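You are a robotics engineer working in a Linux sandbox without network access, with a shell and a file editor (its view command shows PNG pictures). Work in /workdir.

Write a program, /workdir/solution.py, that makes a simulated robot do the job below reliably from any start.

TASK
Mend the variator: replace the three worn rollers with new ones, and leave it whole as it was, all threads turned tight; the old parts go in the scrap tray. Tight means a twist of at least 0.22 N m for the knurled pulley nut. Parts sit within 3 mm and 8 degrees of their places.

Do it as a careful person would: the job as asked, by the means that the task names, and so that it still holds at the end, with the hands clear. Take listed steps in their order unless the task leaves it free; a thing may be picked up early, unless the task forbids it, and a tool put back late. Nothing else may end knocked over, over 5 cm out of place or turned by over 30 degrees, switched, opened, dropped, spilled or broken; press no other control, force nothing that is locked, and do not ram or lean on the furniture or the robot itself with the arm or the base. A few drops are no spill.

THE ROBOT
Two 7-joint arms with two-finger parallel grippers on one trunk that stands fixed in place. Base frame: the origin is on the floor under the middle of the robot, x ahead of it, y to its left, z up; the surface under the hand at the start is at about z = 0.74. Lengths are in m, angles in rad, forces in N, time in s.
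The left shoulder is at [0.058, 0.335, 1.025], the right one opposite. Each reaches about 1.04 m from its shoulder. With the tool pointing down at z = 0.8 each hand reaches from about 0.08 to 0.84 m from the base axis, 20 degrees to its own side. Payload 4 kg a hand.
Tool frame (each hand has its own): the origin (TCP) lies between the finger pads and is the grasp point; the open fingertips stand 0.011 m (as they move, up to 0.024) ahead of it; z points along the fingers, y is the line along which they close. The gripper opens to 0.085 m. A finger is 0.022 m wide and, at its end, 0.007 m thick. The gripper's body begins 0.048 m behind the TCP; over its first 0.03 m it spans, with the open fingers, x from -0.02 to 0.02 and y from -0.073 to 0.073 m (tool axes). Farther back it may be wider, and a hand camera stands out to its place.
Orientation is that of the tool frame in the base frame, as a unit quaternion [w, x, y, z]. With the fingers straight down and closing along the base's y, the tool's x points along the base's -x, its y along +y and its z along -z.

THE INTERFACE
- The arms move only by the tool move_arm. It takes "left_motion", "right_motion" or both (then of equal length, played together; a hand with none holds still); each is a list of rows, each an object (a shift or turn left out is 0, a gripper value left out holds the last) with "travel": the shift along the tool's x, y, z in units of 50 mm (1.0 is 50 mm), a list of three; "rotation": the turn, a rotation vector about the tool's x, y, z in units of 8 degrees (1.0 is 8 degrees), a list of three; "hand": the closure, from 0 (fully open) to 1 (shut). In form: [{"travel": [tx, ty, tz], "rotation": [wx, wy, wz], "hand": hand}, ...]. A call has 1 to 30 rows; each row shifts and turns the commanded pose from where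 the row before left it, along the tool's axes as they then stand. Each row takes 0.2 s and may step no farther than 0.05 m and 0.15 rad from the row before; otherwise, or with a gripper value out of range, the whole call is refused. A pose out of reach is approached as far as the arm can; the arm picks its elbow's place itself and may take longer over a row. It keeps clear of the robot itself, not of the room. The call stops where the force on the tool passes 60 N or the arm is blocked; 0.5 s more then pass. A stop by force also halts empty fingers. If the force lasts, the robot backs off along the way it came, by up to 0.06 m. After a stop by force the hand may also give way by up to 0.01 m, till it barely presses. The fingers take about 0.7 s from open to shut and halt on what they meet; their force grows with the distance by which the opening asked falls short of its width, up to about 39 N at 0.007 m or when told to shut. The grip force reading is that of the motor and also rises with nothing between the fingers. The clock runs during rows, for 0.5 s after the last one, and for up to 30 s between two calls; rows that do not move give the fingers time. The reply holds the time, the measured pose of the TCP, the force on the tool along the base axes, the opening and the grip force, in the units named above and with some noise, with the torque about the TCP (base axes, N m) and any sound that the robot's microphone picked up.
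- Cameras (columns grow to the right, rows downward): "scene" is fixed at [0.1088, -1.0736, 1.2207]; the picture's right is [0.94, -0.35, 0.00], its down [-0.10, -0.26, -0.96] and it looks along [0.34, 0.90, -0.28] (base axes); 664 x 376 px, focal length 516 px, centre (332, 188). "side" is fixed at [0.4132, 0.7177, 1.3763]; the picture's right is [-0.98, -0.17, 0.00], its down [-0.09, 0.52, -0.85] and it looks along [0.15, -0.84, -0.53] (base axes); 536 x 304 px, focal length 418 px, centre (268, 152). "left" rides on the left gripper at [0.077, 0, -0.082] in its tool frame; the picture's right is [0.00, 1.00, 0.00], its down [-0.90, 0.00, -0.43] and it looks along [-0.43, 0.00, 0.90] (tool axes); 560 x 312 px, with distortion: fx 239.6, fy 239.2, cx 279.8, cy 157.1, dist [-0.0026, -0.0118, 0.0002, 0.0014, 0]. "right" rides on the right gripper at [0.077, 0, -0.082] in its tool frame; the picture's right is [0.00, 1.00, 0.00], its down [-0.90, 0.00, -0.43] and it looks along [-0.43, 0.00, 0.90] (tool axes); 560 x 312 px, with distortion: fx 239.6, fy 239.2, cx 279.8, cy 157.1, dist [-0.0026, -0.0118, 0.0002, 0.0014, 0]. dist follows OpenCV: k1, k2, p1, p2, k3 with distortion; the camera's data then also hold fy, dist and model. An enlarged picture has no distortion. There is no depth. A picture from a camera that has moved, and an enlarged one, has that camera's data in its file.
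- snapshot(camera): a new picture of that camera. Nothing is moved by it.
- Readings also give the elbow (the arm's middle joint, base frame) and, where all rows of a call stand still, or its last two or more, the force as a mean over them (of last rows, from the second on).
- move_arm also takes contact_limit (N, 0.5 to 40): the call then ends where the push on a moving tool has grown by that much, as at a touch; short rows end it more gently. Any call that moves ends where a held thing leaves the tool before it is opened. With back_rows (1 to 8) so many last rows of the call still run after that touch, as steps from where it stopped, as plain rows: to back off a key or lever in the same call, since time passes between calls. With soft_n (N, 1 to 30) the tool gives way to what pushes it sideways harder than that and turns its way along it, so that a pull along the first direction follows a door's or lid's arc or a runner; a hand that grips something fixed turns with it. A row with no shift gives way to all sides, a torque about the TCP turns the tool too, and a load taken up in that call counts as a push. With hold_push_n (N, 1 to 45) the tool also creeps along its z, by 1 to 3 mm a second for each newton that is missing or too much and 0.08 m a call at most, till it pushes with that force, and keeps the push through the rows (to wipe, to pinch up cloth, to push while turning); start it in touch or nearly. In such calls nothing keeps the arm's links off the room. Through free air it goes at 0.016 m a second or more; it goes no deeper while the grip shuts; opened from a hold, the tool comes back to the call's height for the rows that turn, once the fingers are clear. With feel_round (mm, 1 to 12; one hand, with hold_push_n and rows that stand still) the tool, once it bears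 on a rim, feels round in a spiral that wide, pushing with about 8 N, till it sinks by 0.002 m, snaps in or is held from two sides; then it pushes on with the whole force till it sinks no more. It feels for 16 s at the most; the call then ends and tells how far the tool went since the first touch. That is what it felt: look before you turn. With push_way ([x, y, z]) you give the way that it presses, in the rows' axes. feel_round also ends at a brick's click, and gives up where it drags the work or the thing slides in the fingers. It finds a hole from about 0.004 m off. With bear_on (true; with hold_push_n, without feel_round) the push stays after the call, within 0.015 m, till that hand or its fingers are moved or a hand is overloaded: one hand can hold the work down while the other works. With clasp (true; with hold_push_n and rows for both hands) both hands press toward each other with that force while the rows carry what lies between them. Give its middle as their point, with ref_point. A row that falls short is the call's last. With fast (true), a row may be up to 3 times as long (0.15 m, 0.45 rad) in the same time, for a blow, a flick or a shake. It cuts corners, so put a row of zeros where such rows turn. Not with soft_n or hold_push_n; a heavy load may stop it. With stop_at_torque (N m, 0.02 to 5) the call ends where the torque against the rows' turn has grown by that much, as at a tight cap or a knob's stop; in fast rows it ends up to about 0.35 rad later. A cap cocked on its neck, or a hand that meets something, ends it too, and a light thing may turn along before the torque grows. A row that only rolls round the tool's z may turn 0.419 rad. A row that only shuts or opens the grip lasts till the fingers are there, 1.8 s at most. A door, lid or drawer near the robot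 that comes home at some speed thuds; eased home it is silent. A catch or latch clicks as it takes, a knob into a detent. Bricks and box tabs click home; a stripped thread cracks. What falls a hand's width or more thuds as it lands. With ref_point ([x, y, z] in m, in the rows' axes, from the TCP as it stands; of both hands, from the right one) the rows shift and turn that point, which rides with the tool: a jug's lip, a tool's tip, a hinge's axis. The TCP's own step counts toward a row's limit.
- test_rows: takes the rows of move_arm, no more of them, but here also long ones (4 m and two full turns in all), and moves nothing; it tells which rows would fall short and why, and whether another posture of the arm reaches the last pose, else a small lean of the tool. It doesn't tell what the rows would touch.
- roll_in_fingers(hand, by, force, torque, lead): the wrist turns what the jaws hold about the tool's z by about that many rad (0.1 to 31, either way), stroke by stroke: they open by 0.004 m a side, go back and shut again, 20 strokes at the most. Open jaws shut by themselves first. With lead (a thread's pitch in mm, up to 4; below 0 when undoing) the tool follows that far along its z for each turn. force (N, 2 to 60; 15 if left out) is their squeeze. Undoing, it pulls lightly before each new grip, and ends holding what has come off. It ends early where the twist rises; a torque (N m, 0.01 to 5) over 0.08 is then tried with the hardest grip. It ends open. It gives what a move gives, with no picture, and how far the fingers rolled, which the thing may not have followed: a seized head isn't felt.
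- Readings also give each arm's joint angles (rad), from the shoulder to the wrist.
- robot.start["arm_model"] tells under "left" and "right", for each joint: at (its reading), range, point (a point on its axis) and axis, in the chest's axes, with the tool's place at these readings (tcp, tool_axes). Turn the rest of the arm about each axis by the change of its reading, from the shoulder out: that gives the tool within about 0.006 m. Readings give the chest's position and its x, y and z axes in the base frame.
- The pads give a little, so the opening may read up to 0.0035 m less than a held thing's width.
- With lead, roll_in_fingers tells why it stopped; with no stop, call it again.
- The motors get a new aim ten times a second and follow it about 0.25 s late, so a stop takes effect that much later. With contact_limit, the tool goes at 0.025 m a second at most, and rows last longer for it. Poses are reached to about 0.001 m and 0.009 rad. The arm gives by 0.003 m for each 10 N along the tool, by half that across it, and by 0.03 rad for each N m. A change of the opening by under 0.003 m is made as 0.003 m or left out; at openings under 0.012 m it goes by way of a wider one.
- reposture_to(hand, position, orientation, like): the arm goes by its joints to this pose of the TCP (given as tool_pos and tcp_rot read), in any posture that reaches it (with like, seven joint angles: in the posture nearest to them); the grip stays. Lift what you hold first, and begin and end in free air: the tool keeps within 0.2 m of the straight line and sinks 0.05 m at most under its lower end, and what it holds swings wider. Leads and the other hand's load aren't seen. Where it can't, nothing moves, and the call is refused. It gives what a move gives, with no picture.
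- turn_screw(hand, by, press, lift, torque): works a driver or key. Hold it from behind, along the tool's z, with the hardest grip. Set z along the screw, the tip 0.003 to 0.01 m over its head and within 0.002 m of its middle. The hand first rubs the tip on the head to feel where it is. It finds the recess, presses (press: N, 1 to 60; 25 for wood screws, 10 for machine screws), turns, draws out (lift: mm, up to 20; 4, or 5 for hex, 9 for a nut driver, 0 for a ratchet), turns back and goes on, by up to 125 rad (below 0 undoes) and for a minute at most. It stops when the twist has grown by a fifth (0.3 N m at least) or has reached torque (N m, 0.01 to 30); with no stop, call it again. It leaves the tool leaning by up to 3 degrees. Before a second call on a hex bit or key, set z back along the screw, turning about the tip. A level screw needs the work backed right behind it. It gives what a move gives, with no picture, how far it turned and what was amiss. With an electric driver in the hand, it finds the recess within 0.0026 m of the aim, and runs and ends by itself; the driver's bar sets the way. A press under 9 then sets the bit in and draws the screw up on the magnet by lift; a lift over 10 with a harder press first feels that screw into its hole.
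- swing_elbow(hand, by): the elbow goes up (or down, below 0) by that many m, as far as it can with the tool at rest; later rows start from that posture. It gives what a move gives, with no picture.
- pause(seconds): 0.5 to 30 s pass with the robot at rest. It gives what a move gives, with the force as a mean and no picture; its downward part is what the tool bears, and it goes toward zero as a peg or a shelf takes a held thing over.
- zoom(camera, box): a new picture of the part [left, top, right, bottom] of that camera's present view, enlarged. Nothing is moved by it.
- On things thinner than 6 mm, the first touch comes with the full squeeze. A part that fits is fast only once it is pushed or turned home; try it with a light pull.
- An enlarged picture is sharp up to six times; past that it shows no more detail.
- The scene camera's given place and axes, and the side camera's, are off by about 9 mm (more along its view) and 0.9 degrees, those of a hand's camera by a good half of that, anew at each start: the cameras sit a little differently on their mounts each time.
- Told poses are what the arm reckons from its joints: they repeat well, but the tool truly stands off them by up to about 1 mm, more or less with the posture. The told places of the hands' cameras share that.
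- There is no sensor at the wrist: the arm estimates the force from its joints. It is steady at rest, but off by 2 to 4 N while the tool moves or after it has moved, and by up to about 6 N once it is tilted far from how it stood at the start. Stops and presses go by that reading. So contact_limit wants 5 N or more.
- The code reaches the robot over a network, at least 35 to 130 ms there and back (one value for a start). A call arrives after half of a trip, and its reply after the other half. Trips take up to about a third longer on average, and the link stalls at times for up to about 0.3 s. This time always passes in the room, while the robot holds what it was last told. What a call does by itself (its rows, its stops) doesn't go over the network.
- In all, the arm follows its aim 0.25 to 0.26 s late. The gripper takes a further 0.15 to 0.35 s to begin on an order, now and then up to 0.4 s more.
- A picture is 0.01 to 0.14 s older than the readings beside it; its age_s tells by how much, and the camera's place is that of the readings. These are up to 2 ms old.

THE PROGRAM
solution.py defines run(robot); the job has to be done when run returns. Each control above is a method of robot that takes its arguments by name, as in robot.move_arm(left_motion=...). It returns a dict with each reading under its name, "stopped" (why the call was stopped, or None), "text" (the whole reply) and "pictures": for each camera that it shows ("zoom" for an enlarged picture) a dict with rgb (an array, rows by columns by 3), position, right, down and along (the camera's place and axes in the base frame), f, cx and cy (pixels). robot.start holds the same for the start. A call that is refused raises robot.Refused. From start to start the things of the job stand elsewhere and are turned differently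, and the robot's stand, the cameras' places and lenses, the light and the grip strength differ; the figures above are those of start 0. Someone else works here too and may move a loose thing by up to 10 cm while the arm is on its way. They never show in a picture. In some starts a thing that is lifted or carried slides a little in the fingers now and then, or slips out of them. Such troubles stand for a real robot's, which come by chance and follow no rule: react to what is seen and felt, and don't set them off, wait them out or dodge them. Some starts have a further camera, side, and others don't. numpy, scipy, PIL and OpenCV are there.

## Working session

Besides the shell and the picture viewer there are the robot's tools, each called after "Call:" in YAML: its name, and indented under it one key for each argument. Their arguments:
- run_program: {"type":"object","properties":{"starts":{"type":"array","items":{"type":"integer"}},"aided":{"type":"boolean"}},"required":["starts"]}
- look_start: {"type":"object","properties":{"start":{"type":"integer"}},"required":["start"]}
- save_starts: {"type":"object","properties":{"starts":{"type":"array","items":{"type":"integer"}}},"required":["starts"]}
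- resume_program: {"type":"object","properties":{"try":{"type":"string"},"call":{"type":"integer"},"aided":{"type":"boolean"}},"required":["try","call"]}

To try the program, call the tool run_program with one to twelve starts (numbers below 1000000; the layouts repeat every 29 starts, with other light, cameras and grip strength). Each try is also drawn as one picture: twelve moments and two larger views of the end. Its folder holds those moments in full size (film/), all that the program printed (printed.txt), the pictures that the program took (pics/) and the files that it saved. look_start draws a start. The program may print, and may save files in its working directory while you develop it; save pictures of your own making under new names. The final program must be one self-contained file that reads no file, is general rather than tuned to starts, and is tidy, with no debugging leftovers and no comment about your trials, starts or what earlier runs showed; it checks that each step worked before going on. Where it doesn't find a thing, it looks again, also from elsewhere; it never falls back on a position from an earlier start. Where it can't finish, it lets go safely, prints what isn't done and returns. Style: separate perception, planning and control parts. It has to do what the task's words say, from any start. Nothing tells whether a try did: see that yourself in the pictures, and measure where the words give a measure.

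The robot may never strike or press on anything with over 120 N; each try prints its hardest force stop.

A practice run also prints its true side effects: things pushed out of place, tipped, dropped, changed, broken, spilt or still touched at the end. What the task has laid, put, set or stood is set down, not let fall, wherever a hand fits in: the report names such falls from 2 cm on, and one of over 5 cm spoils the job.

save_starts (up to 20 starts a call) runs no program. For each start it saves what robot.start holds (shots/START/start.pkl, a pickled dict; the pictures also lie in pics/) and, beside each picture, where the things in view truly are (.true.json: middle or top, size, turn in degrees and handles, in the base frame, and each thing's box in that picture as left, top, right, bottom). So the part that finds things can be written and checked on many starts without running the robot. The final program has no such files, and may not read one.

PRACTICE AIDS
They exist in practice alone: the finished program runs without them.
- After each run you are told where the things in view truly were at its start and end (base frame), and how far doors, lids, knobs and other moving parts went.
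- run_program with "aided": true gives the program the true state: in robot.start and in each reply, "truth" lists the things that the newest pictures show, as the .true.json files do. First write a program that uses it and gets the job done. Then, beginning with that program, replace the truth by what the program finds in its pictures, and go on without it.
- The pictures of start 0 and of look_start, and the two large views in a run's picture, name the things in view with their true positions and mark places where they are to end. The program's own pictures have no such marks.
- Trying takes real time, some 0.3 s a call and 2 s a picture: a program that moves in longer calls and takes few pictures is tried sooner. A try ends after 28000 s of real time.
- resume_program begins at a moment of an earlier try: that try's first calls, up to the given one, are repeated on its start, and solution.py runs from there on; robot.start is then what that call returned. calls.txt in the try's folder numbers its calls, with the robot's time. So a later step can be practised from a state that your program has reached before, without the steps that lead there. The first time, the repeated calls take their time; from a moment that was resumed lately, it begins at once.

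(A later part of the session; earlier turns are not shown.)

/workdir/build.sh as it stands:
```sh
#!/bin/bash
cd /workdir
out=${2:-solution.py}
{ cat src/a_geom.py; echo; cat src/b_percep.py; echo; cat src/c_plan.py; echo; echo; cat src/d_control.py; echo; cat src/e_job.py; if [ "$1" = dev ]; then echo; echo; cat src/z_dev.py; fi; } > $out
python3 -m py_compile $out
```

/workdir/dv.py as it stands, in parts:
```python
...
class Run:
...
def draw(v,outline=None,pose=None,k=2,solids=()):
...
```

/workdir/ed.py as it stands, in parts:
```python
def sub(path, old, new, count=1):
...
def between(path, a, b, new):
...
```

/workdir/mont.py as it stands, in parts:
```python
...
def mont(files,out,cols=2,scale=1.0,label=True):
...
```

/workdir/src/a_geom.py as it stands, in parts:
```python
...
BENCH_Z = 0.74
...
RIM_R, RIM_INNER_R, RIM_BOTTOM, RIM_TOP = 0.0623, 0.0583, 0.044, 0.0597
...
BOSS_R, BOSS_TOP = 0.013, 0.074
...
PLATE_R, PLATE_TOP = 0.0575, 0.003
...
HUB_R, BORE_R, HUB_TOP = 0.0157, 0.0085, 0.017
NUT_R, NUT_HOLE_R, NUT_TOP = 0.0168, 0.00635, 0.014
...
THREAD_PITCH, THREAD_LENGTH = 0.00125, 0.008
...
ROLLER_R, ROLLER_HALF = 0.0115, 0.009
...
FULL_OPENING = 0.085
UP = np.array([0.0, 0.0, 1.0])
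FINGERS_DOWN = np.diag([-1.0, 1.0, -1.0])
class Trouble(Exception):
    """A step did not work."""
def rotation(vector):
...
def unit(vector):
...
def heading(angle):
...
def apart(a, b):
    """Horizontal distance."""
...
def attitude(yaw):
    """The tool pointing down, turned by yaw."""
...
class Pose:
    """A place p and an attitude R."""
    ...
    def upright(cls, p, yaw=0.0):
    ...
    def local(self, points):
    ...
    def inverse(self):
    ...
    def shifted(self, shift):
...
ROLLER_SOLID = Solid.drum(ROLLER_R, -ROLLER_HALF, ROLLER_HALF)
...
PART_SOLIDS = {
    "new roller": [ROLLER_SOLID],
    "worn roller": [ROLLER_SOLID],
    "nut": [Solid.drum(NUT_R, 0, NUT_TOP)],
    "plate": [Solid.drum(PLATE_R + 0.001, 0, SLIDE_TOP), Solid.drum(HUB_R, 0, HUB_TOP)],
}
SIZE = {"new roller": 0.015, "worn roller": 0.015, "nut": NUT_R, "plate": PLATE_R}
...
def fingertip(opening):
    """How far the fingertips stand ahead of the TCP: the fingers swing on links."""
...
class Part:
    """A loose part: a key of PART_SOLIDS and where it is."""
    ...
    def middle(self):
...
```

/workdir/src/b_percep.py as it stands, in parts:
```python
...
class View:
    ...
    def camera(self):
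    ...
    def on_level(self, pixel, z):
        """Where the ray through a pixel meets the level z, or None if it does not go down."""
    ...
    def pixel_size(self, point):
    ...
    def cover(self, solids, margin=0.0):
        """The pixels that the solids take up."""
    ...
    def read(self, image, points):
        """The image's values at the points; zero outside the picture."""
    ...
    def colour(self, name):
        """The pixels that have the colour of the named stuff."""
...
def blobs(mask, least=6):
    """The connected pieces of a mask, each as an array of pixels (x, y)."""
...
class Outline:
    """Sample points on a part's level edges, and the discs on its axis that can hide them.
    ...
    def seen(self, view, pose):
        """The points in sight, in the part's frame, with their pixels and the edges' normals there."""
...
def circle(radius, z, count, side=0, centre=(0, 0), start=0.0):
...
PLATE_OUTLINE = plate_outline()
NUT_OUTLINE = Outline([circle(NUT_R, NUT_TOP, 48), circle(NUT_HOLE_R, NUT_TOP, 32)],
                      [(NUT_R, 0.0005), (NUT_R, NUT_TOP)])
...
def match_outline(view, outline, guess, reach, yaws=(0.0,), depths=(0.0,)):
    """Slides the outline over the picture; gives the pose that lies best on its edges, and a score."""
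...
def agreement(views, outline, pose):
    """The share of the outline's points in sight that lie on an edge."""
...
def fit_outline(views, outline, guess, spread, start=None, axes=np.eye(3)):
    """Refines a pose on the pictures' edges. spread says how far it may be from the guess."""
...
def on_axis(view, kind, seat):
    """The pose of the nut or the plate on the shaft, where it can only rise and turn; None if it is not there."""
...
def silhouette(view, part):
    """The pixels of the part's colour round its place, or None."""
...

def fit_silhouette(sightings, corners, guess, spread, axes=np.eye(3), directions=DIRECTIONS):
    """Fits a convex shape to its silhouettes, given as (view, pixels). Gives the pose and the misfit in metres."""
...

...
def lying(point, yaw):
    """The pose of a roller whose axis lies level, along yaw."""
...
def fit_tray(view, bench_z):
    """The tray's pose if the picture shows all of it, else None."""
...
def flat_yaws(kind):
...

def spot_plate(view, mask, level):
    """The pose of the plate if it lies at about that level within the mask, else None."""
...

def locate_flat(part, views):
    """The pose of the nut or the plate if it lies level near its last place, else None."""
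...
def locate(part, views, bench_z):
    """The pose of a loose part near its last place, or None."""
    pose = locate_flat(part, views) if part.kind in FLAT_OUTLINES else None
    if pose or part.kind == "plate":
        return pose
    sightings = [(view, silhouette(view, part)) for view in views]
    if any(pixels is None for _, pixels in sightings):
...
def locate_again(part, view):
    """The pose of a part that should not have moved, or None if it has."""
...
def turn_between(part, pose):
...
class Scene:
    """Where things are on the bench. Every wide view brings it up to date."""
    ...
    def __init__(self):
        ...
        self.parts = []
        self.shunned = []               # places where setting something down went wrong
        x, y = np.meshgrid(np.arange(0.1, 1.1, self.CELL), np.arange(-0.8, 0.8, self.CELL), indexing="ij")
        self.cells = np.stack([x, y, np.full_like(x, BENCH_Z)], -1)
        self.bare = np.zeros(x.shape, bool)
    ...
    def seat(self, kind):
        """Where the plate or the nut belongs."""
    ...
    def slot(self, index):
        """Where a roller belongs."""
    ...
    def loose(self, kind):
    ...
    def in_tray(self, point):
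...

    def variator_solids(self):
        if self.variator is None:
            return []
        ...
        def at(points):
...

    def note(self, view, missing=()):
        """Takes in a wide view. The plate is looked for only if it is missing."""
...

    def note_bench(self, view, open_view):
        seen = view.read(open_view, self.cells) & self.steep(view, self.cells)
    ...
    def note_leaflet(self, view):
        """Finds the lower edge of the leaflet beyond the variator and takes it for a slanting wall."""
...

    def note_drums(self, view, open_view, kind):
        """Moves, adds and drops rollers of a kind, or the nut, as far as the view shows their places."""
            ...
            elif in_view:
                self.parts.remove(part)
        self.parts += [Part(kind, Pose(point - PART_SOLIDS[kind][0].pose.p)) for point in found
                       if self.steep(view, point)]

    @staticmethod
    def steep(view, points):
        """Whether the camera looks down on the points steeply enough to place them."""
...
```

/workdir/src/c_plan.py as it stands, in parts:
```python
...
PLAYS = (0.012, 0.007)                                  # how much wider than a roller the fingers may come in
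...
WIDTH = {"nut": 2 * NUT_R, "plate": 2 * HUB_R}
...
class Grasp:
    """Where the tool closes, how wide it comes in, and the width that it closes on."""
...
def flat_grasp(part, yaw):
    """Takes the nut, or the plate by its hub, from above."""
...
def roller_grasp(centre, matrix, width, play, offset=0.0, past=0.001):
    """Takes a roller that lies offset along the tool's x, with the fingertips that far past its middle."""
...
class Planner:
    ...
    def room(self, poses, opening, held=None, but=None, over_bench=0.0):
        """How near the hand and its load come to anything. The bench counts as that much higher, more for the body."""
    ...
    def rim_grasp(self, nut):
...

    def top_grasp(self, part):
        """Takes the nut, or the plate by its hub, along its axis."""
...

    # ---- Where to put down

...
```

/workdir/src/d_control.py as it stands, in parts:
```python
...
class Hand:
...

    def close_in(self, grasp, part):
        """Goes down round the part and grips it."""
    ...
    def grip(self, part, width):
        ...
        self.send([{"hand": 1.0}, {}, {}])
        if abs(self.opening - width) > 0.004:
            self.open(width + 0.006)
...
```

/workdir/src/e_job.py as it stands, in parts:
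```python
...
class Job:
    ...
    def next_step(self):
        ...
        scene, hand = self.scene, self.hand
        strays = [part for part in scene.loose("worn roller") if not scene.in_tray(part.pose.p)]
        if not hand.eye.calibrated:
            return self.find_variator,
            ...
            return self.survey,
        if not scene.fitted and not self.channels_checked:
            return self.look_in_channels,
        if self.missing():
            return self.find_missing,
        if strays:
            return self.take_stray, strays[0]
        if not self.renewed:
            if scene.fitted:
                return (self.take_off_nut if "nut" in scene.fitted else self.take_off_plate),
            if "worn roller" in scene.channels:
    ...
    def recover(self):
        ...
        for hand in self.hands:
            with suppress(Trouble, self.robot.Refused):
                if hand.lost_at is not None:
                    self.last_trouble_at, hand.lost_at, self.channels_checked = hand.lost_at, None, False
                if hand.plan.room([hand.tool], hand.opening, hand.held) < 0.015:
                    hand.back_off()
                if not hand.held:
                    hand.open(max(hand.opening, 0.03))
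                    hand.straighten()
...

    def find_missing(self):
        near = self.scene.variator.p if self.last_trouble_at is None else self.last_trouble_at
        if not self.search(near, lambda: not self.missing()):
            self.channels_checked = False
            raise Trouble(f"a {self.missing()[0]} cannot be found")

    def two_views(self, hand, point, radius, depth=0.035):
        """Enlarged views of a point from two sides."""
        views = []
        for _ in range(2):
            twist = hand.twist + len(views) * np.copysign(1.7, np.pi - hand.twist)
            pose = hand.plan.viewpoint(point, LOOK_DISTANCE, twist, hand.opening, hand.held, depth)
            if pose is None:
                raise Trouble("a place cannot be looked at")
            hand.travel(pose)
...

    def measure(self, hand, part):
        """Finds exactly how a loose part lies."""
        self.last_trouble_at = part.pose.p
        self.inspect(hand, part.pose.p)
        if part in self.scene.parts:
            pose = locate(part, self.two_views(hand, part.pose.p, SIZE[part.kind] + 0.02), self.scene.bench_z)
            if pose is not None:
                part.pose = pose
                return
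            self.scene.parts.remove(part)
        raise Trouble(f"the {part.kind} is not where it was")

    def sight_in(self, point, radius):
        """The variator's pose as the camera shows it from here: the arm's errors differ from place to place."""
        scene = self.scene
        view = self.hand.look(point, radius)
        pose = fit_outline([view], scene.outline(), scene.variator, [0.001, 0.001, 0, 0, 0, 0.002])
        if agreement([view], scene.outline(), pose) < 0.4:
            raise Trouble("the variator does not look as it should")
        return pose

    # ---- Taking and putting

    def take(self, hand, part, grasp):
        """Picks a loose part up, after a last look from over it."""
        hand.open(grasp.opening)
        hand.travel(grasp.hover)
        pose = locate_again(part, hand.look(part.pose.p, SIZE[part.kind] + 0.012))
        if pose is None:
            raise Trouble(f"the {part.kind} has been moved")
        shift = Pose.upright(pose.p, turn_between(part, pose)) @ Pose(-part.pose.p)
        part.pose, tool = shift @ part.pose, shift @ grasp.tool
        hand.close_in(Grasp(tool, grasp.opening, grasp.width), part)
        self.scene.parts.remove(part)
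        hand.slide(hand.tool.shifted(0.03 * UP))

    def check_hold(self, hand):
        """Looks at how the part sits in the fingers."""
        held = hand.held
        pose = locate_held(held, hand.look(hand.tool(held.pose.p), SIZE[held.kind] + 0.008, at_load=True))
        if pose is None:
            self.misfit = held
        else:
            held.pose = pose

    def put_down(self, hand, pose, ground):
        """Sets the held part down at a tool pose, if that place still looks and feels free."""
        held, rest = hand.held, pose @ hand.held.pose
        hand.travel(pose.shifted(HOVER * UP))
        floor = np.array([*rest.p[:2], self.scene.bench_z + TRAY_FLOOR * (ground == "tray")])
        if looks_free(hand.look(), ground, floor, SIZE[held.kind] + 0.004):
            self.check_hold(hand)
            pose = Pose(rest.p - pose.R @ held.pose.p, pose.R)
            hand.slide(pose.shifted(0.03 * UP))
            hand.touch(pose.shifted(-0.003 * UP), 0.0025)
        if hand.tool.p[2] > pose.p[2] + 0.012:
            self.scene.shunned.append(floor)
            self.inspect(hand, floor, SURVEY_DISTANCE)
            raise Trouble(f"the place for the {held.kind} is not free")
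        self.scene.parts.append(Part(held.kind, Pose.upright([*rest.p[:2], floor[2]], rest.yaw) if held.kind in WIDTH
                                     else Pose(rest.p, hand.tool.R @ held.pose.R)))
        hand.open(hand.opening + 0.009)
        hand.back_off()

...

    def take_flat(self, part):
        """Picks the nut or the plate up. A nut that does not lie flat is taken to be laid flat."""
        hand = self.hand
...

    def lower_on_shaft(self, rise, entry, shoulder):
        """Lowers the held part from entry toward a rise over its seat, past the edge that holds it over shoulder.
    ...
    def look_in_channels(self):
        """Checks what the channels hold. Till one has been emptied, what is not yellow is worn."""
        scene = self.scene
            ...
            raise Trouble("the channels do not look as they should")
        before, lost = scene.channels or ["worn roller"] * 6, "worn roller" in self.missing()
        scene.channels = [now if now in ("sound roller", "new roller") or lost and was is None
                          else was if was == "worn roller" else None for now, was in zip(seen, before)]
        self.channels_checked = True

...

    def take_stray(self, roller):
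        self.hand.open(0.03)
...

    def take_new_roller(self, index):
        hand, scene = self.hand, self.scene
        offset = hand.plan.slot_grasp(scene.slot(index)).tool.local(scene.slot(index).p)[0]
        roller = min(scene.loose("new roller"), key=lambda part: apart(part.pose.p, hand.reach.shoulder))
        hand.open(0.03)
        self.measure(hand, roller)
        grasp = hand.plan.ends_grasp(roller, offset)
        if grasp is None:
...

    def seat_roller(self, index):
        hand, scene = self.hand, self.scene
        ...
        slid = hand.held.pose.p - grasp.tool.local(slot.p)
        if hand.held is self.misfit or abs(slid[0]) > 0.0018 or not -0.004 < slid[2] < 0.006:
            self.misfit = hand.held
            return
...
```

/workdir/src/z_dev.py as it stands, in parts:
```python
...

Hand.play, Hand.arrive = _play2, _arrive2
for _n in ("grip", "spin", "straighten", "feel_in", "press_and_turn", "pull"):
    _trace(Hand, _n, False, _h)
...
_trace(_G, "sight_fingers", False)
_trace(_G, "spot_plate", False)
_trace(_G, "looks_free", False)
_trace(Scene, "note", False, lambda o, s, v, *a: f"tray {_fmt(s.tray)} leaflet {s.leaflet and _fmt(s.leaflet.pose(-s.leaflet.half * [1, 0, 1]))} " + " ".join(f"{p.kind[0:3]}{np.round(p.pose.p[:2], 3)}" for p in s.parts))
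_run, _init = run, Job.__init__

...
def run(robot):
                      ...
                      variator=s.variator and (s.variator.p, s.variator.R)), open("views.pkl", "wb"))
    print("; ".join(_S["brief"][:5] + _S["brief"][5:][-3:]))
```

View /workdir/m.png

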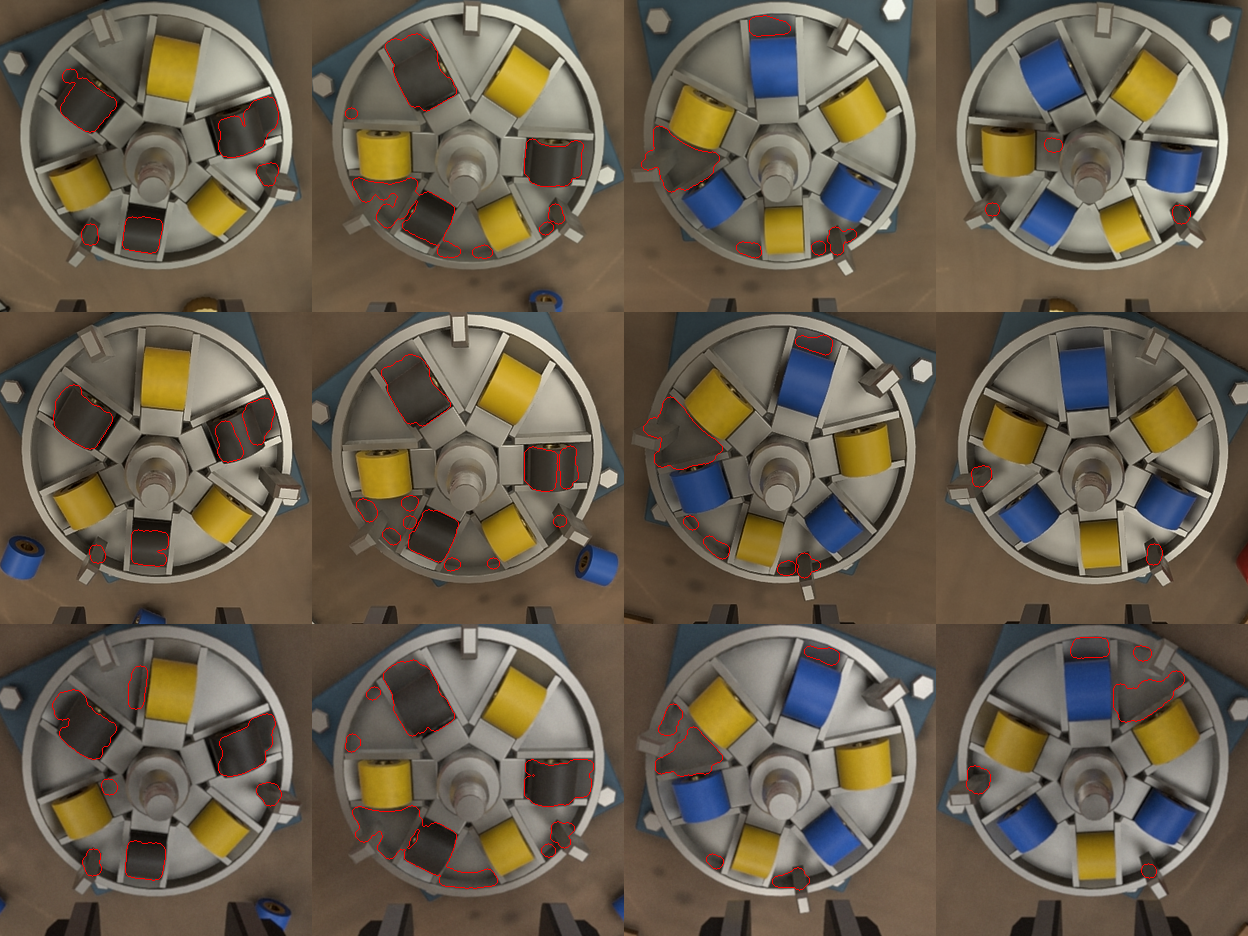

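```bash
cd /workdir; cat > p1.py <<'E'
from ed import *
# ---------- perception
sub(B,'''NUT_OUTLINE = Outline(''','''PLATE_RINGS = Outline([circle(PLATE_R, PLATE_TOP, 48), circle(HUB_R, HUB_TOP, 16), circle(BORE_R, HUB_TOP, 16)], [])
NUT_OUTLINE = Outline(''')
between(B,'def spot_plate(','def locate_flat(','''def match_plate(views, point, reach, heights):
    """The pose of the plate, however it leans, within reach of the point and at about these heights; or None."""
    leans = [rotation(lean * heading(angle)) for lean in np.arange(6) * 0.19
             for angle in np.linspace(0, 2 * np.pi, 1 + round(17 * lean), endpoint=False)]
    view, poses = views[0], []
    rough = [match_outline(view, PLATE_RINGS, Pose(point, lean), reach, depths=-heights) for lean in leans]
    for pose, _ in sorted(rough, key=lambda match: -match[1])[:10]:
        pose = fit_outline([view], PLATE_RINGS, pose, [0.01, 0.01, 0.01, 0.15, 0.15, 0])
        pose, _ = match_outline(view, PLATE_OUTLINE, pose, 0.003, flat_yaws("plate"))
        for seen_in in ([view], views):
            pose = fit_outline(seen_in, PLATE_OUTLINE, pose, [0.005, 0.005, 0.005, 0.05, 0.05, 0.05])
        poses.append(pose)
    pose = max(poses, key=lambda p: agreement(views, PLATE_OUTLINE, p))
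    return pose if agreement(views, PLATE_OUTLINE, pose) > 0.55 else None


def spot_plate(view, mask, level):
    """The pose of the plate if it lies at about that level within the mask, else None."""
    for blob in blobs(ndimage.binary_opening(view.colour("plate") & mask, iterations=3), 40):
        point = view.on_level(blob.mean(0), level)
        if point is not None and 0.002 < len(blob) * view.pixel_size(point) ** 2 < 0.025:
            pose = match_plate([view], point, 0.05, np.array([0, 0.025]))
            if pose is not None:
                return pose
    return None


def spot_lump(views, kind, points):
    """Of the points, the one round which all views show most of the kind's colour, and the share that they show."""
    shares = []
    for view in views:
        stuff = ndimage.binary_fill_holes(view.colour(kind))
        if kind == "worn roller":
            stuff = np.clip(-view.light / 0.7, 0, 1) * (view.colour("scrap") | (view.light < -1))
        blur = 0.45 * SIZE[kind] / view.pixel_size(points.mean(0))
        shares.append(view.read(cv2.GaussianBlur(stuff.astype(np.float32), (0, 0), blur), points))
    share = np.prod(shares, axis=0) ** (1 / len(views))
    return points[np.argmax(share)], share.max()


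''')
sub(B,'''    if pose or part.kind == "plate":
        return pose
''','''    if pose or part.kind == "plate":
        return pose or match_plate(views, part.pose.p, 0.025, np.linspace(-0.024, 0.024, 5))
''')
sub(B,'''        self.shunned = []               # places where setting something down went wrong
''','''        self.shunned = []               # places where setting something down went wrong
        self.refuted = []               # places where a near look did not find what a wide one had
''')
sub(B,'''    def variator_solids(self):
''','''    def perched(self, part):
        """Whether the part lies on the variator or leans on it."""
        return part.middle[2] > self.bench_z + 0.026 and apart(part.middle, self.variator.p) < RIM_R + SIZE[part.kind]

    def variator_solids(self):
''')
between(B,'    def note(self, view, missing=()):','    def note_bench(','''    def note(self, view, missing):
        """Takes in a wide view. Parts that it does not know yet are looked for only if their kind is missing."""
        self.note_leaflet(view)
        self.tray = fit_tray(view, self.bench_z) or self.tray
        tall = self.variator_solids() + ([self.leaflet] if self.leaflet else [])
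        open_view = ~view.hand & ~view.cover(tall, 0.002)
        self.note_bench(view, open_view)
        pose = spot_plate(view, open_view, self.bench_z) if "plate" in missing else None
        self.add("plate", [pose] if pose else [])
        for kind in ("new roller", "worn roller", "nut"):
            self.note_drums(view, open_view, kind, kind in missing)

    def add(self, kind, poses):
        self.parts += [Part(kind, pose) for pose in poses if sum(apart(pose.p, p) < 0.015 for p in self.refuted) < 2]

    def note_fallen(self, views, kind):
        """Looks for a lost part on top of the variator, where it may even have fallen into its place."""
        if kind == "plate":
            pose = match_plate(views, self.variator(BOSS_TOP * UP), 0.085, np.linspace(-0.045, 0.03, 6))
            if pose is not None and np.linalg.norm(pose.p - self.seat(kind).p) < 0.004:
                self.fitted.append(kind)
            elif pose is not None:
                self.add(kind, [pose])
            return
        side = np.arange(-RIM_R, RIM_R, 0.0015)
        points = np.array(list(product(side, side, np.arange(0.06, 0.115 if kind == "nut" else 0.088, 0.002))))
        points = self.variator(points[apart(points, [0, 0]) < RIM_R])
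        for index, content in enumerate(self.channels if kind != "nut" else []):
            points = points[np.linalg.norm(points - self.slot(index).p, axis=1) > 0.018 * bool(content)]
        point, share = spot_lump(views, kind, points)
        if share > 0.3 and not self.note_in_place(views, kind, point):
            self.add(kind, [Pose(point - PART_SOLIDS[kind][0].pose.p)])

    def note_in_place(self, views, kind, point):
        """Notes it, and says so, if the nut or the roller seen at the point sits where it belongs."""
        if kind == "nut":
            pose = on_axis(views[0], kind, self.seat(kind))
            there = pose is not None and pose.p[2] < self.seat(kind).p[2] + THREAD_LENGTH + 0.002
            self.fitted += [kind] * bool(there)
            return there
        index = min(range(6), key=lambda i: apart(point, self.slot(i).p))
        part = Part(kind, self.slot(index))
        if self.channels[index] or apart(point, part.middle) > 0.005:
            return False
        if kind == "worn roller" or all(fills(view, part) for view in views):
            self.channels[index] = kind
        return self.channels[index] == kind

''')
sub(B,'def note_drums(self, view, open_view, kind):','def note_drums(self, view, open_view, kind, missing):')
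sub(B,'''                self.parts.remove(part)
        self.parts += [Part(kind, Pose(point - PART_SOLIDS[kind][0].pose.p)) for point in found
                       if self.steep(view, point)]
''','''                self.parts.remove(part)
                missing = True
        if missing:
            self.add(kind, [Pose(point - PART_SOLIDS[kind][0].pose.p) for point in found if self.steep(view, point)])
''')
sub(B,'def fit_silhouette(','''def fills(view, part):
    """Whether the part's colour takes up just the place that the part should."""
    pixels, place = silhouette(view, part), view.cover(part.solids)
    shared = 0 if pixels is None else place[pixels[:, 1], pixels[:, 0]].sum()
    return shared > 0 and shared > 0.68 * (len(pixels) + place.sum() - shared)


def fit_silhouette(''')
# ---------- planning
between(C,'    def top_grasp(','    # ---- Where to put down','''    def top_grasp(self, part, pitch=0.0):
        """Takes the nut, or the plate by its hub, along its axis or pitched from it."""
        tips = Pose(fingertip(WIDTH[part.kind]) * UP)
        lean = tips @ Pose(-0.011 * np.sin(abs(pitch)) * UP, rotation([0, pitch, 0])) @ tips.inverse()
        grasps = [flat_grasp(part, yaw) for yaw in np.arange(24) * np.pi / 12]
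        return self.best_grasp(part, [Grasp(g.tool @ lean, g.opening, g.width) for g in grasps], 0.001)

    def pinch(self, roller):
        """Takes a roller whose turn is not known, as deep as there is room."""
        for past in (0.003, 0.001, -0.001, -0.003):
            grasps = [roller_grasp(roller.pose.p, attitude(yaw), 0.022, play, past=past)
                      for yaw, play in product(np.arange(24) * np.pi / 12, PLAYS)]
            grasp = self.best_grasp(roller, grasps, 0.0)
            if grasp:
                return grasp
        raise Trouble(f"a {roller.kind} cannot be gripped")

    def any_grasp(self, part):
        """The most upright grasp that lifts the part at all."""
        if part.kind in WIDTH:
            grasps = [self.top_grasp(part, pitch) for pitch in np.linspace(-0.45, 0.45, 7)]
            grasps += [self.rim_grasp(part)] if part.kind == "nut" else []
        else:
            grasps = [self.ends_grasp(part), self.side_grasp(part)]
        return min(filter(None, grasps), key=lambda grasp: grasp.tool.tilt, default=None)

''')
# ---------- control
sub(D,'if abs(self.opening - width) > 0.004:','if abs(self.opening - width) > 0.005:')
# ---------- job
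sub(J,'''        strays = [part for part in scene.loose("worn roller") if not scene.in_tray(part.pose.p)]
''','''        strays = [part for part in scene.parts
                  if scene.perched(part) or part.kind == "worn roller" and not scene.in_tray(part.pose.p)]
''')
sub(J,'''        if not scene.fitted and not self.channels_checked:
            return self.look_in_channels,
        if self.missing():
            return self.find_missing,
        if strays:
            return self.take_stray, strays[0]
''','''        if self.missing():
            return self.find_missing,
        if strays:
            return self.take_stray, strays[0]
        if not scene.fitted and not self.channels_checked:
            return self.look_in_channels,
''')
between(J,'    def find_missing(','    def two_views(','''    def find_missing(self):
        """Searches the bench, and then the top of the variator."""
        scene = self.scene
        if self.search(scene.variator.p if self.last_trouble_at is None else self.last_trouble_at,
                       lambda: not self.missing()):
            return
        kind = self.missing()[0]
        if len(scene.fitted) == (kind == "nut") and (kind in WIDTH or scene.channels):
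            scene.note_fallen(self.two_views(self.hand, scene.variator(BOSS_TOP * UP), 0.06 + SIZE[kind], 0.07), kind)
        if kind in self.missing():
            scene.refuted.clear()
            raise Trouble(f"a {kind} cannot be found")

''')
between(J,'    def measure(','    def sight_in(','''    def measure(self, hand, part):
        """Finds exactly how a loose part lies. One that is not found is forgotten."""
        scene = self.scene
        self.last_trouble_at = part.pose.p
        hand.open(WIDTH.get(part.kind, 2 * ROLLER_HALF) + 0.013)
        with suppress(Trouble):
            self.inspect(hand, part.pose.p)
            if part in scene.parts:
                pose = locate(part, self.two_views(hand, part.pose.p, SIZE[part.kind] + 0.02), scene.bench_z)
                if pose is not None:
                    part.pose = pose
                    return
        self.forget(part)
        raise Trouble(f"the {part.kind} is not where it was")

    def forget(self, part):
        if part in self.scene.parts:
            self.scene.parts.remove(part)
            self.scene.refuted.append(part.pose.p)

''')
between(J,'    def take(self, hand, part, grasp):','    def check_hold(','''    def take(self, hand, part, grasp):
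        """Picks a loose part up, after a last look from over it."""
        if part.kind == "nut" and part.pose.R[:, 2] @ grasp.tool.R[:, 2] > 0:
            part.pose = part.pose @ Pose(NUT_TOP * UP, FINGERS_DOWN)
        hand.open(grasp.opening)
        hand.travel(grasp.hover)
        pose = locate_again(part, hand.look(part.pose.p, SIZE[part.kind] + 0.012))
        if pose is None:
            raise Trouble(f"the {part.kind} has been moved")
        shift = Pose.upright(pose.p, turn_between(part, pose)) @ Pose(-part.pose.p)
        part.pose, tool = shift @ part.pose, shift @ grasp.tool
        hand.close_in(Grasp(tool, grasp.opening, grasp.width), part)
        self.scene.parts.remove(part)
        hand.slide(hand.tool.shifted(0.03 * UP))

    def fetch(self, part, proper_grasp):
        """Picks a part up with the grasp that its next step needs, or else in any way."""
        hand = self.hand
        if hand.plan.viewpoint(part.pose.p, LOOK_DISTANCE, np.pi, hand.opening):
            self.measure(hand, part)
            grasp = proper_grasp(part)
            if grasp:
                self.take(hand, part, grasp)
                return
        self.take_anyhow(part)

    def take_anyhow(self, part):
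        """Picks a part up in any way, with whichever hand reaches it, to be set down elsewhere."""
        hand, grasp = self.hand, self.hand.plan.any_grasp(part)
        other = self.helper.plan.any_grasp(part)
        if other and (grasp is None or other.tool.tilt < grasp.tool.tilt - 0.5):
            hand = self.helper
            self.rest(self.hand)
            if not hand.eye.calibrated:
                self.calibrate(hand)
            self.measure(hand, part)
            grasp = hand.plan.any_grasp(part)
        if grasp is None:
            self.forget(part)
            raise Trouble(f"the {part.kind} cannot be gripped")
        self.take(hand, part, grasp)
        self.misfit = hand.held

    def take_flat(self, part):
        self.fetch(part, self.hand.plan.top_grasp)

    def take_stray(self, part):
        """Picks up a part that has come to lie where it must not stay."""
        hand = self.hand
        if part.kind in WIDTH:
            self.take_flat(part)
        elif not self.scene.perched(part):
            self.fetch(part, lambda _: None)
        else:
            try:
                grasp = hand.plan.pinch(part)
                hand.open(grasp.opening)
                hand.travel(grasp.hover)
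            finally:
                self.scene.parts.remove(part)
            hand.close_in(grasp, Part(part.kind, lying(part.pose.p, grasp.tool.yaw + np.pi / 2)))
            self.misfit, self.channels_checked = hand.held, False
            hand.back_off()

''')
between(J,'    def take_flat(self, part):\n        """Picks the nut','    def lower_on_shaft(','')
between(J,'    def take_stray(self, roller):','    def take_new_roller(','')
between(J,'    def take_new_roller(','    def seat_roller(','''    def take_new_roller(self, index):
        hand, scene = self.hand, self.scene
        offset = hand.plan.slot_grasp(scene.slot(index)).tool.local(scene.slot(index).p)[0]
        nearest = min(scene.loose("new roller"), key=lambda part: apart(part.pose.p, hand.reach.shoulder))
        self.fetch(nearest, lambda roller: hand.plan.ends_grasp(roller, offset))

''')
sub(J,'''        if hand.held is self.misfit or abs(slid[0]) > 0.0018 or not -0.004 < slid[2] < 0.006:
''','''        crosswise = hand.opening > 2 * ROLLER_HALF + 0.002
        if hand.held is self.misfit or crosswise or abs(slid[0]) > 0.0018 or not -0.004 < slid[2] < 0.006:
''')
sub(J,'''        before, lost = scene.channels or ["worn roller"] * 6, "worn roller" in self.missing()
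        scene.channels = [now if now in ("sound roller", "new roller") or lost and was is None
                          else was if was == "worn roller" else None for now, was in zip(seen, before)]
''','''        before = scene.channels or ["sound roller" if now == "sound roller" else "worn roller" for now in seen]
        scene.channels = [None if was == "new roller" != now else was for now, was in zip(seen, before)]
''')
sub(J,'''        """Checks what the channels hold. Till one has been emptied, what is not yellow is worn."""''','''        """Checks what the channels hold. At first sight, what is not yellow is worn."""''')
sub(J,'''            with suppress(Trouble, self.robot.Refused):
                self.rest(hand)

    def undone''','''            with suppress(Trouble, self.robot.Refused):
                if hand.held:
                    hand.let_go()
            with suppress(Trouble, self.robot.Refused):
                self.rest(hand)

    def undone''')
sub(D,'''    def close_in(self''','''    def let_go(self):
        """Lowers the held part onto whatever is below, and leaves it there."""
        self.touch(Pose([*self.tool.p[:2], BENCH_Z], self.tool.R), 0.004)
        self.open(self.opening + 0.009)
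        self.back_off()

    def close_in(self''')
E
python3 p1.py; cat ed.py; grep -n "def take_flat\|def take_stray\|def take_anyhow" src/e_job.py
```

```text
def sub(path, old, new, count=1):
    path='/workdir/src/'+path; s=open(path).read()
    assert old in s, (path, old[:60])
    open(path,'w').write(s.replace(old,new,count))
def between(path, a, b, new):
    path='/workdir/src/'+path; s=open(path).read(); i=s.index(a); j=s.index(b,i) if b else len(s)
    open(path,'w').write(s[:i]+new+s[j:])
B,C,D,J,A,Z='b_percep.py','c_plan.py','d_control.py','e_job.py','a_geom.py','z_dev.py'
300:    def take_anyhow(self, part):
317:    def take_flat(self, part):
320:    def take_stray(self, part):
```

```bash
cd /workdir; cat > p1.py <<'E'
from ed import *
sub(Z,'''Hand.play, Hand.arrive = _play2, _arrive2
''','''INJECT = {}
HELPER = False
_send, _play3 = Hand.send, _play2


def _play4(self, poses, **k):
    if INJECT and self.held and not k:
        rng = _S.setdefault("rng", np.random.default_rng(int(abs(self.robot.start["right_tool_pos"][0]) * 1e4) + INJECT["seed"]))
        if not hasattr(self.held, "doom"):
            self.held.doom = rng.random() < INJECT[self.held.kind] and _S.get("drops", 0) < INJECT["most"] and (0.1 if rng.random() < 0.8 else 9)
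        near = [i for i, p in enumerate(poses[:27]) if apart(p.p, _S["job"].scene.variator.p) < self.held.doom]
        if near and len(poses) > 8:
            _S["drop_row"], _S["drops"] = int(rng.choice(near)), _S.get("drops", 0) + 1
    return _play3(self, poses, **k)


def _send2(self, rows, **k):
    i = _S.pop("drop_row", None)
    if i is not None:
        rows = rows[:i + 3]
        rows[i]["hand"] = 1 - (self.opening + 0.012) / FULL_OPENING
        self.robot.move_arm(**{self.side + "_motion": rows})
        self.robot.pause(seconds=2)
        t = _S["truth"].get(_TRUE[self.held.kind], [])
        _log("DROP", self.held.kind, "row", i, "variator", _S["job"].scene.variator.p, [(x["centre"], x["tilt"]) for x in t])
        rows, k = [{"hand": 1.0}, {}], {}
    return _send(self, rows, **k)


Hand.play, Hand.arrive, Hand.send = _play4, _arrive2, _send2
''')
sub(Z,'_trace(_G, "spot_plate", False)','''_trace(_G, "spot_plate", False)
_trace(_G, "match_plate", False, lambda o, vs, *a: f"agree {agreement(vs, PLATE_OUTLINE, o):.2f} " + _true("plate", o.p) if o else "")
_trace(_G, "spot_lump", False, lambda o, vs, k, p: _true(k, o[0] - 0.007 * UP * (k == "nut")))
_trace(Scene, "note_in_place", False)''')
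sub(Z,'''    print("; ".join(_S["brief"][:5] + _S["brief"][5:][-3:]))''','''    print("; ".join(_S["brief"][:4] + _S["brief"][4:][-2:]))''')
E
python3 p1.py; cat > x5.py <<'E'
INJECT.update({"seed": 1, "most": 4, "nut": 0.35, "plate": 0.45, "new roller": 0.3, "worn roller": 0.3})
E
./build.sh dev; cat x5.py >> solution.py; python3 -m pyflakes solution.py 2>/dev/null | head; cat > t7.py <<'E'
from dv import *
import time,re
# regression of the wide-view spotting and of match_plate on flat plates
for s in (30,38,62,61):
    r=Run('017_start%d'%s); L=open(r.d+'/log.txt').read()
    lf=re.findall(r'leaflet \[([^\]]*)\]',L)
    res=[]; miss=0; ghosts=0; n_ok=0
    sc=Scene(); sc.variator=r.variator; sc.bench_z=sc.variator.p[2]
    for n in map(int,re.findall(r' note V(\d+)',L)):
        v=r.view(n); sc.parts=[]; sc.fitted=['plate']
        if v.held: continue
        sc.note(v,['nut'])
        t=v.truth.get('knurled pulley nut',[None])[0]
        on_bench=t and t['centre'][2]<0.76; 
        for p in sc.loose('nut'):
            if on_bench and apart(p.pose.p,t['centre'])<0.012: n_ok+=1
            else: ghosts+=1; print('ghost',s,n,p.pose.p, t and t['centre'])
        if on_bench and not sc.loose('nut'):
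            nut=Part('nut',Pose(np.array(t['centre'])-0.007*UP)); ov=~v.hand&~v.cover(sc.variator_solids(),0.002)
            if v.read(ov,nut.points).all() and sc.steep(v,nut.middle): miss+=1; print('miss',s,n)
    print(s,'ok',n_ok,'miss',miss,'ghost',ghosts)
r=Run('017_start30'); vs=[r.view(284),r.view(286)]; t=time.time(); p=match_plate(vs,np.array([.43,-.12,.75]),0.025,np.linspace(-0.024,0.024,5)); print(p.p,p.R[:,2],time.time()-t)
v=r.view(302); t=time.time(); p=spot_plate(v,~v.hand,0.7406); print(p.p,p.R[:,2],time.time()-t)
vs=[r.view(277),r.view(279)]; t=time.time(); print(match_plate(vs,r.variator(BOSS_TOP*UP),0.085,np.linspace(-0.045,0.03,6)),time.time()-t)
sc=Scene(); sc.variator=r.variator; sc.fitted=[]; sc.channels=['new roller','sound roller',None,'sound roller','new roller','sound roller']; sc.note_fallen(vs,'new roller'); print(sc.channels,sc.parts)
for s in (30,31,51,57,62,63):
    r=Run('017_start%d'%s); ls=[l for l in open(r.d+'/log.txt') if 'slot_contents' in l]; vs=[r.view(int(n)) for n in re.findall(r'V(\d+)',ls[0])]
    sc=Scene(); sc.variator=r.variator; sc.fitted=[]; out=[]
    for i in (0,2,4,None):
        sc.channels=['worn roller','sound roller']*3; sc.parts=[]
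        if i is not None: sc.channels[i]=None
        _sl=spot_lump
        def spot_lump(*a):
            o=_sl(*a); out.append((((o[0]-sc.slot(i or 0).p)*1000).round().tolist() if i is not None else '',round(float(o[1]),2))); return o
        sc.note_fallen(vs,'worn roller'); spot_lump=_sl
    print(s,out)
E
python3 t7.py
```

```text
30 ok 3 miss 0 ghost 0
38 ok 4 miss 0 ghost 0
62 ok 2 miss 0 ghost 0
61 ok 2 miss 0 ghost 0
[ 0.4206 -0.1287  0.7409] [0.0005 0.0008 1.    ] 2.3658134937286377
[ 0.1909 -0.0445  0.7512] [-0.8238  0.0142  0.5667] 2.9033737182617188
None 1.3709352016448975
['new roller', 'sound roller', None, 'sound roller', 'new roller', 'sound roller'] [Part(kind='new roller', pose=<dv.Pose object at 0x7f33b3202ed0>)]
30 []
31 []
51 []
57 []
62 []
63 []
```

```bash
cd /workdir; cat > t7.py <<'E'
from dv import *
import dv,time,re
_sl=dv.spot_lump
for s in (30,31,51,57,62,63):
    r=Run('017_start%d'%s); ls=[l for l in open(r.d+'/log.txt') if 'slot_contents' in l]
    for kind,l in (('worn roller',ls[0]),('new roller',ls[-1])):
      vs=[r.view(int(n)) for n in re.findall(r'V(\d+)',l)]
      sc=Scene(); sc.variator=r.variator; sc.fitted=[]; out=[]
      for i in (0,2,4,None):
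        sc.channels=[kind,'sound roller']*3; sc.parts=[]
        if i is not None: sc.channels[i]=None
        def sl(*a):
            o=_sl(*a); out.append((((o[0]-sc.slot(i or 0).p)*1000).round().tolist() if i is not None else '',round(float(o[1]),2))); return o
        dv.spot_lump=sl
        sc.note_fallen(vs,kind); out.append(len(sc.parts))
      print(s,kind[:4],out)
r=Run('017_start30'); v=r.view(302); p=spot_plate(v,~v.hand,0.7406); print(len(PLATE_OUTLINE.seen(v,p)[0]),agreement([v],PLATE_OUTLINE,p))
mont([draw(v,PLATE_OUTLINE,p)],'m.png',1)
E
python3 t7.py
```

```text
30 worn [([1.0, -0.0, -1.0], 0.62), 0, ([64.0, -8.0, 17.0], 0.58), 1, ([2.0, -5.0, -1.0], 0.62), 1, ('', 0.58), 1]
30 new  [([1.0, 1.0, -1.0], 0.75), 0, ([35.0, -56.0, 19.0], 0.74), 1, ([-1.0, -0.0, 3.0], 0.77), 0, ('', 0.74), 1]
31 worn [([2.0, -0.0, -1.0], 0.71), 0, ([65.0, -6.0, 19.0], 0.67), 1, ([32.0, 51.0, 19.0], 0.67), 1, ('', 0.67), 1]
31 new  [([-1.0, 1.0, 1.0], 0.76), 0, ([67.0, -2.0, 19.0], 0.73), 1, ([1.0, -0.0, 3.0], 0.75), 0, ('', 0.73), 1]
51 worn [([1.0, 1.0, -1.0], 0.61), 0, ([64.0, -5.0, 19.0], 0.57), 1, ([31.0, 52.0, 19.0], 0.57), 1, ('', 0.57), 1]
51 new  [([-1.0, -0.0, 5.0], 0.76), 0, ([65.0, -2.0, 19.0], 0.72), 1, ([-1.0, -0.0, 1.0], 0.74), 0, ('', 0.71), 1]
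57 worn [([1.0, -0.0, -1.0], 0.73), 0, ([64.0, -6.0, 19.0], 0.68), 1, ([30.0, 51.0, 19.0], 0.68), 1, ('', 0.68), 1]
57 new  [([1.0, 1.0, 1.0], 0.75), 0, ([34.0, -56.0, 19.0], 0.72), 1, ([-1.0, -0.0, 5.0], 0.75), 0, ('', 0.71), 1]
62 worn [([2.0, -0.0, -1.0], 0.66), 0, ([64.0, -5.0, 19.0], 0.62), 1, ([31.0, 52.0, 19.0], 0.62), 1, ('', 0.62), 1]
62 new  [([1.0, -0.0, 3.0], 0.76), 0, ([65.0, -3.0, 19.0], 0.72), 1, ([1.0, -0.0, 3.0], 0.75), 0, ('', 0.72), 1]
63 worn [([1.0, -0.0, -1.0], 0.8), 0, ([64.0, -5.0, 19.0], 0.76), 1, ([31.0, 52.0, 19.0], 0.76), 1, ('', 0.76), 1]
63 new  [([-1.0, -0.0, 5.0], 0.76), 0, ([65.0, -2.0, 19.0], 0.73), 1, ([-1.0, -2.0, -1.0], 0.76), 0, ('', 0.72), 1]
156 0.5961538461538461
```

View /workdir/m.png

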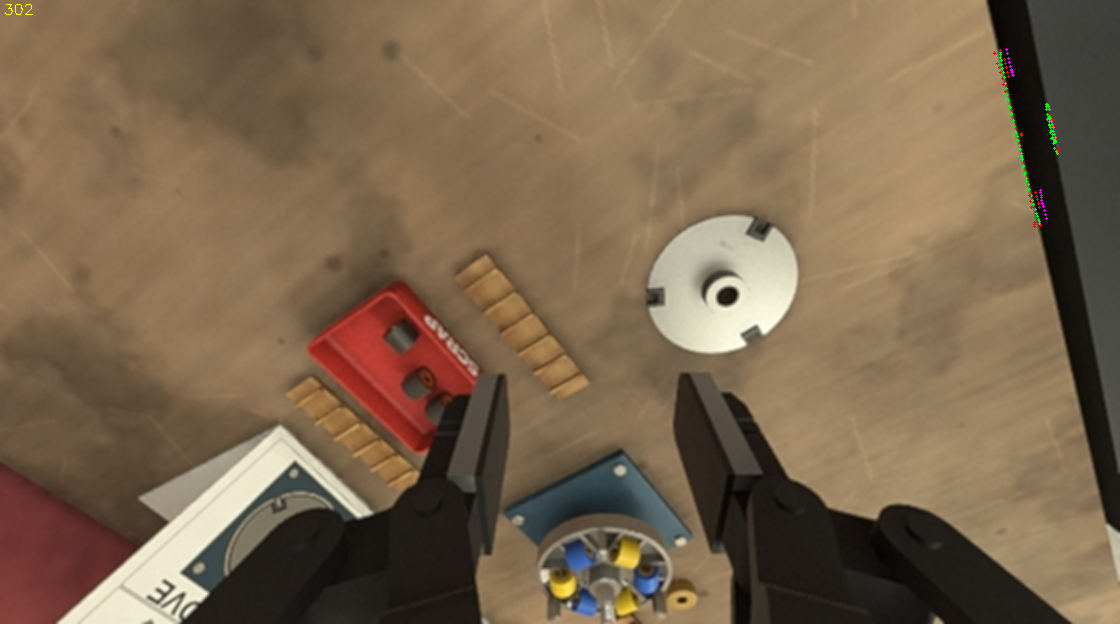

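```bash
cd /workdir; cat > p1.py <<'E'
from ed import *
sub(B,'''    rough = [match_outline(view, PLATE_RINGS, Pose(point, lean), reach, depths=-heights) for lean in leans]
''','''    rough = [match_outline(view, PLATE_RINGS, Pose(point, lean), reach, depths=-heights)
             for lean in leans if lean[:, 2] @ unit(view.camera.p - point) > 0.5]
''')
sub(B,'''    pose = max(poses, key=lambda p: agreement(views, PLATE_OUTLINE, p))
    return pose if agreement(views, PLATE_OUTLINE, pose) > 0.55 else None
''','''    poses = [pose for pose in poses if pose.R[:, 2] @ unit(view.camera.p - pose.p) > 0.4]
    pose = max(poses, key=lambda p: agreement(views, PLATE_OUTLINE, p), default=None)
    return pose if pose and agreement(views, PLATE_OUTLINE, pose) > 0.55 else None
''')
sub(B,'''def spot_lump(views, kind, points):
    """Of the points, the one round which all views show most of the kind's colour, and the share that they show."""
''','''def spot_lump(views, kind, points, known):
    """The point round which all views show most of the kind's colour, beside the known solids; and how much."""
''')
sub(B,'''        blur = 0.45 * SIZE[kind] / view.pixel_size(points.mean(0))
        shares.append(view.read(cv2.GaussianBlur(stuff.astype(np.float32), (0, 0), blur), points))
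''','''        stuff = (stuff * ~view.cover(known, 0.001)).astype(np.float32)
        blur = 0.45 * SIZE[kind] / view.pixel_size(points.mean(0))
        shares.append(view.read(cv2.GaussianBlur(stuff, (0, 0), blur), points))
''')
sub(B,'''        points = self.variator(points[apart(points, [0, 0]) < RIM_R])
        for index, content in enumerate(self.channels if kind != "nut" else []):
            points = points[np.linalg.norm(points - self.slot(index).p, axis=1) > 0.018 * bool(content)]
        point, share = spot_lump(views, kind, points)
''','''        seated = [ROLLER_SOLID.at(self.slot(i)) for i, content in enumerate(self.channels or []) if content == kind]
        point, share = spot_lump(views, kind, self.variator(points[apart(points, [0, 0]) < RIM_R]), seated)
''')
sub(B,'if len(scene','if len(scene') if 0 else None
sub(Z,'lambda o, vs, k, p: _true(k, o[0]','lambda o, vs, k, p, kn: _true(k, o[0]')
E
python3 p1.py; sed -i '$d' t7.py; sed -i 's/print(len(PLATE_OUTLINE.seen(v,p)\[0\]),/print(p.p,/' t7.py; python3 t7.py
```

```text
30 worn [([1.0, -0.0, -1.0], 0.63), 0, ([4.0, -2.0, 1.0], 0.55), 0, ([2.0, -5.0, -1.0], 0.63), 1, ('', 0.34), 1]
30 new  [([1.0, 1.0, -1.0], 0.76), 0, ([1.0, -0.0, 5.0], 0.7), 0, ([-1.0, -0.0, 3.0], 0.78), 0, ('', 0.0), 0]
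31 worn [([2.0, -0.0, -1.0], 0.72), 0, ([4.0, -2.0, 3.0], 0.58), 0, ([2.0, -3.0, -1.0], 0.65), 0, ('', 0.35), 1]
31 new  [([-1.0, 1.0, 1.0], 0.77), 0, ([2.0, -2.0, 7.0], 0.69), 0, ([1.0, -0.0, 3.0], 0.76), 0, ('', 0.0), 0]
51 worn [([2.0, 3.0, -1.0], 0.62), 0, ([4.0, -2.0, 1.0], 0.5), 0, ([2.0, 4.0, 1.0], 0.47), 0, ('', 0.34), 1]
51 new  [([-1.0, -0.0, 7.0], 0.77), 0, ([2.0, -0.0, 7.0], 0.71), 0, ([-1.0, -0.0, 1.0], 0.75), 0, ('', 0.0), 0]
57 worn [([1.0, -0.0, -1.0], 0.74), 0, ([2.0, -0.0, 1.0], 0.61), 0, ([2.0, 1.0, 1.0], 0.63), 0, ('', 0.37), 1]
57 new  [([1.0, 1.0, 1.0], 0.76), 0, ([2.0, -0.0, 5.0], 0.69), 0, ([-1.0, -0.0, 5.0], 0.76), 0, ('', 0.0), 0]
62 worn [([2.0, -0.0, -1.0], 0.66), 0, ([4.0, -2.0, 1.0], 0.55), 0, ([2.0, 3.0, 1.0], 0.53), 0, ('', 0.32), 1]
62 new  [([1.0, -0.0, 3.0], 0.77), 0, ([2.0, -2.0, 7.0], 0.7), 0, ([1.0, -0.0, 3.0], 0.75), 0, ('', 0.0), 0]
63 worn [([1.0, -0.0, -1.0], 0.81), 0, ([2.0, -0.0, 3.0], 0.66), 0, ([2.0, -2.0, 3.0], 0.75), 0, ('', 0.5), 1]
63 new  [([-1.0, -0.0, 5.0], 0.77), 0, ([1.0, -0.0, 3.0], 0.69), 0, ([-1.0, -2.0, -1.0], 0.76), 0, ('', 0.0), 0]
[ 0.3935 -0.052   0.7382] 0.935064935064935
```

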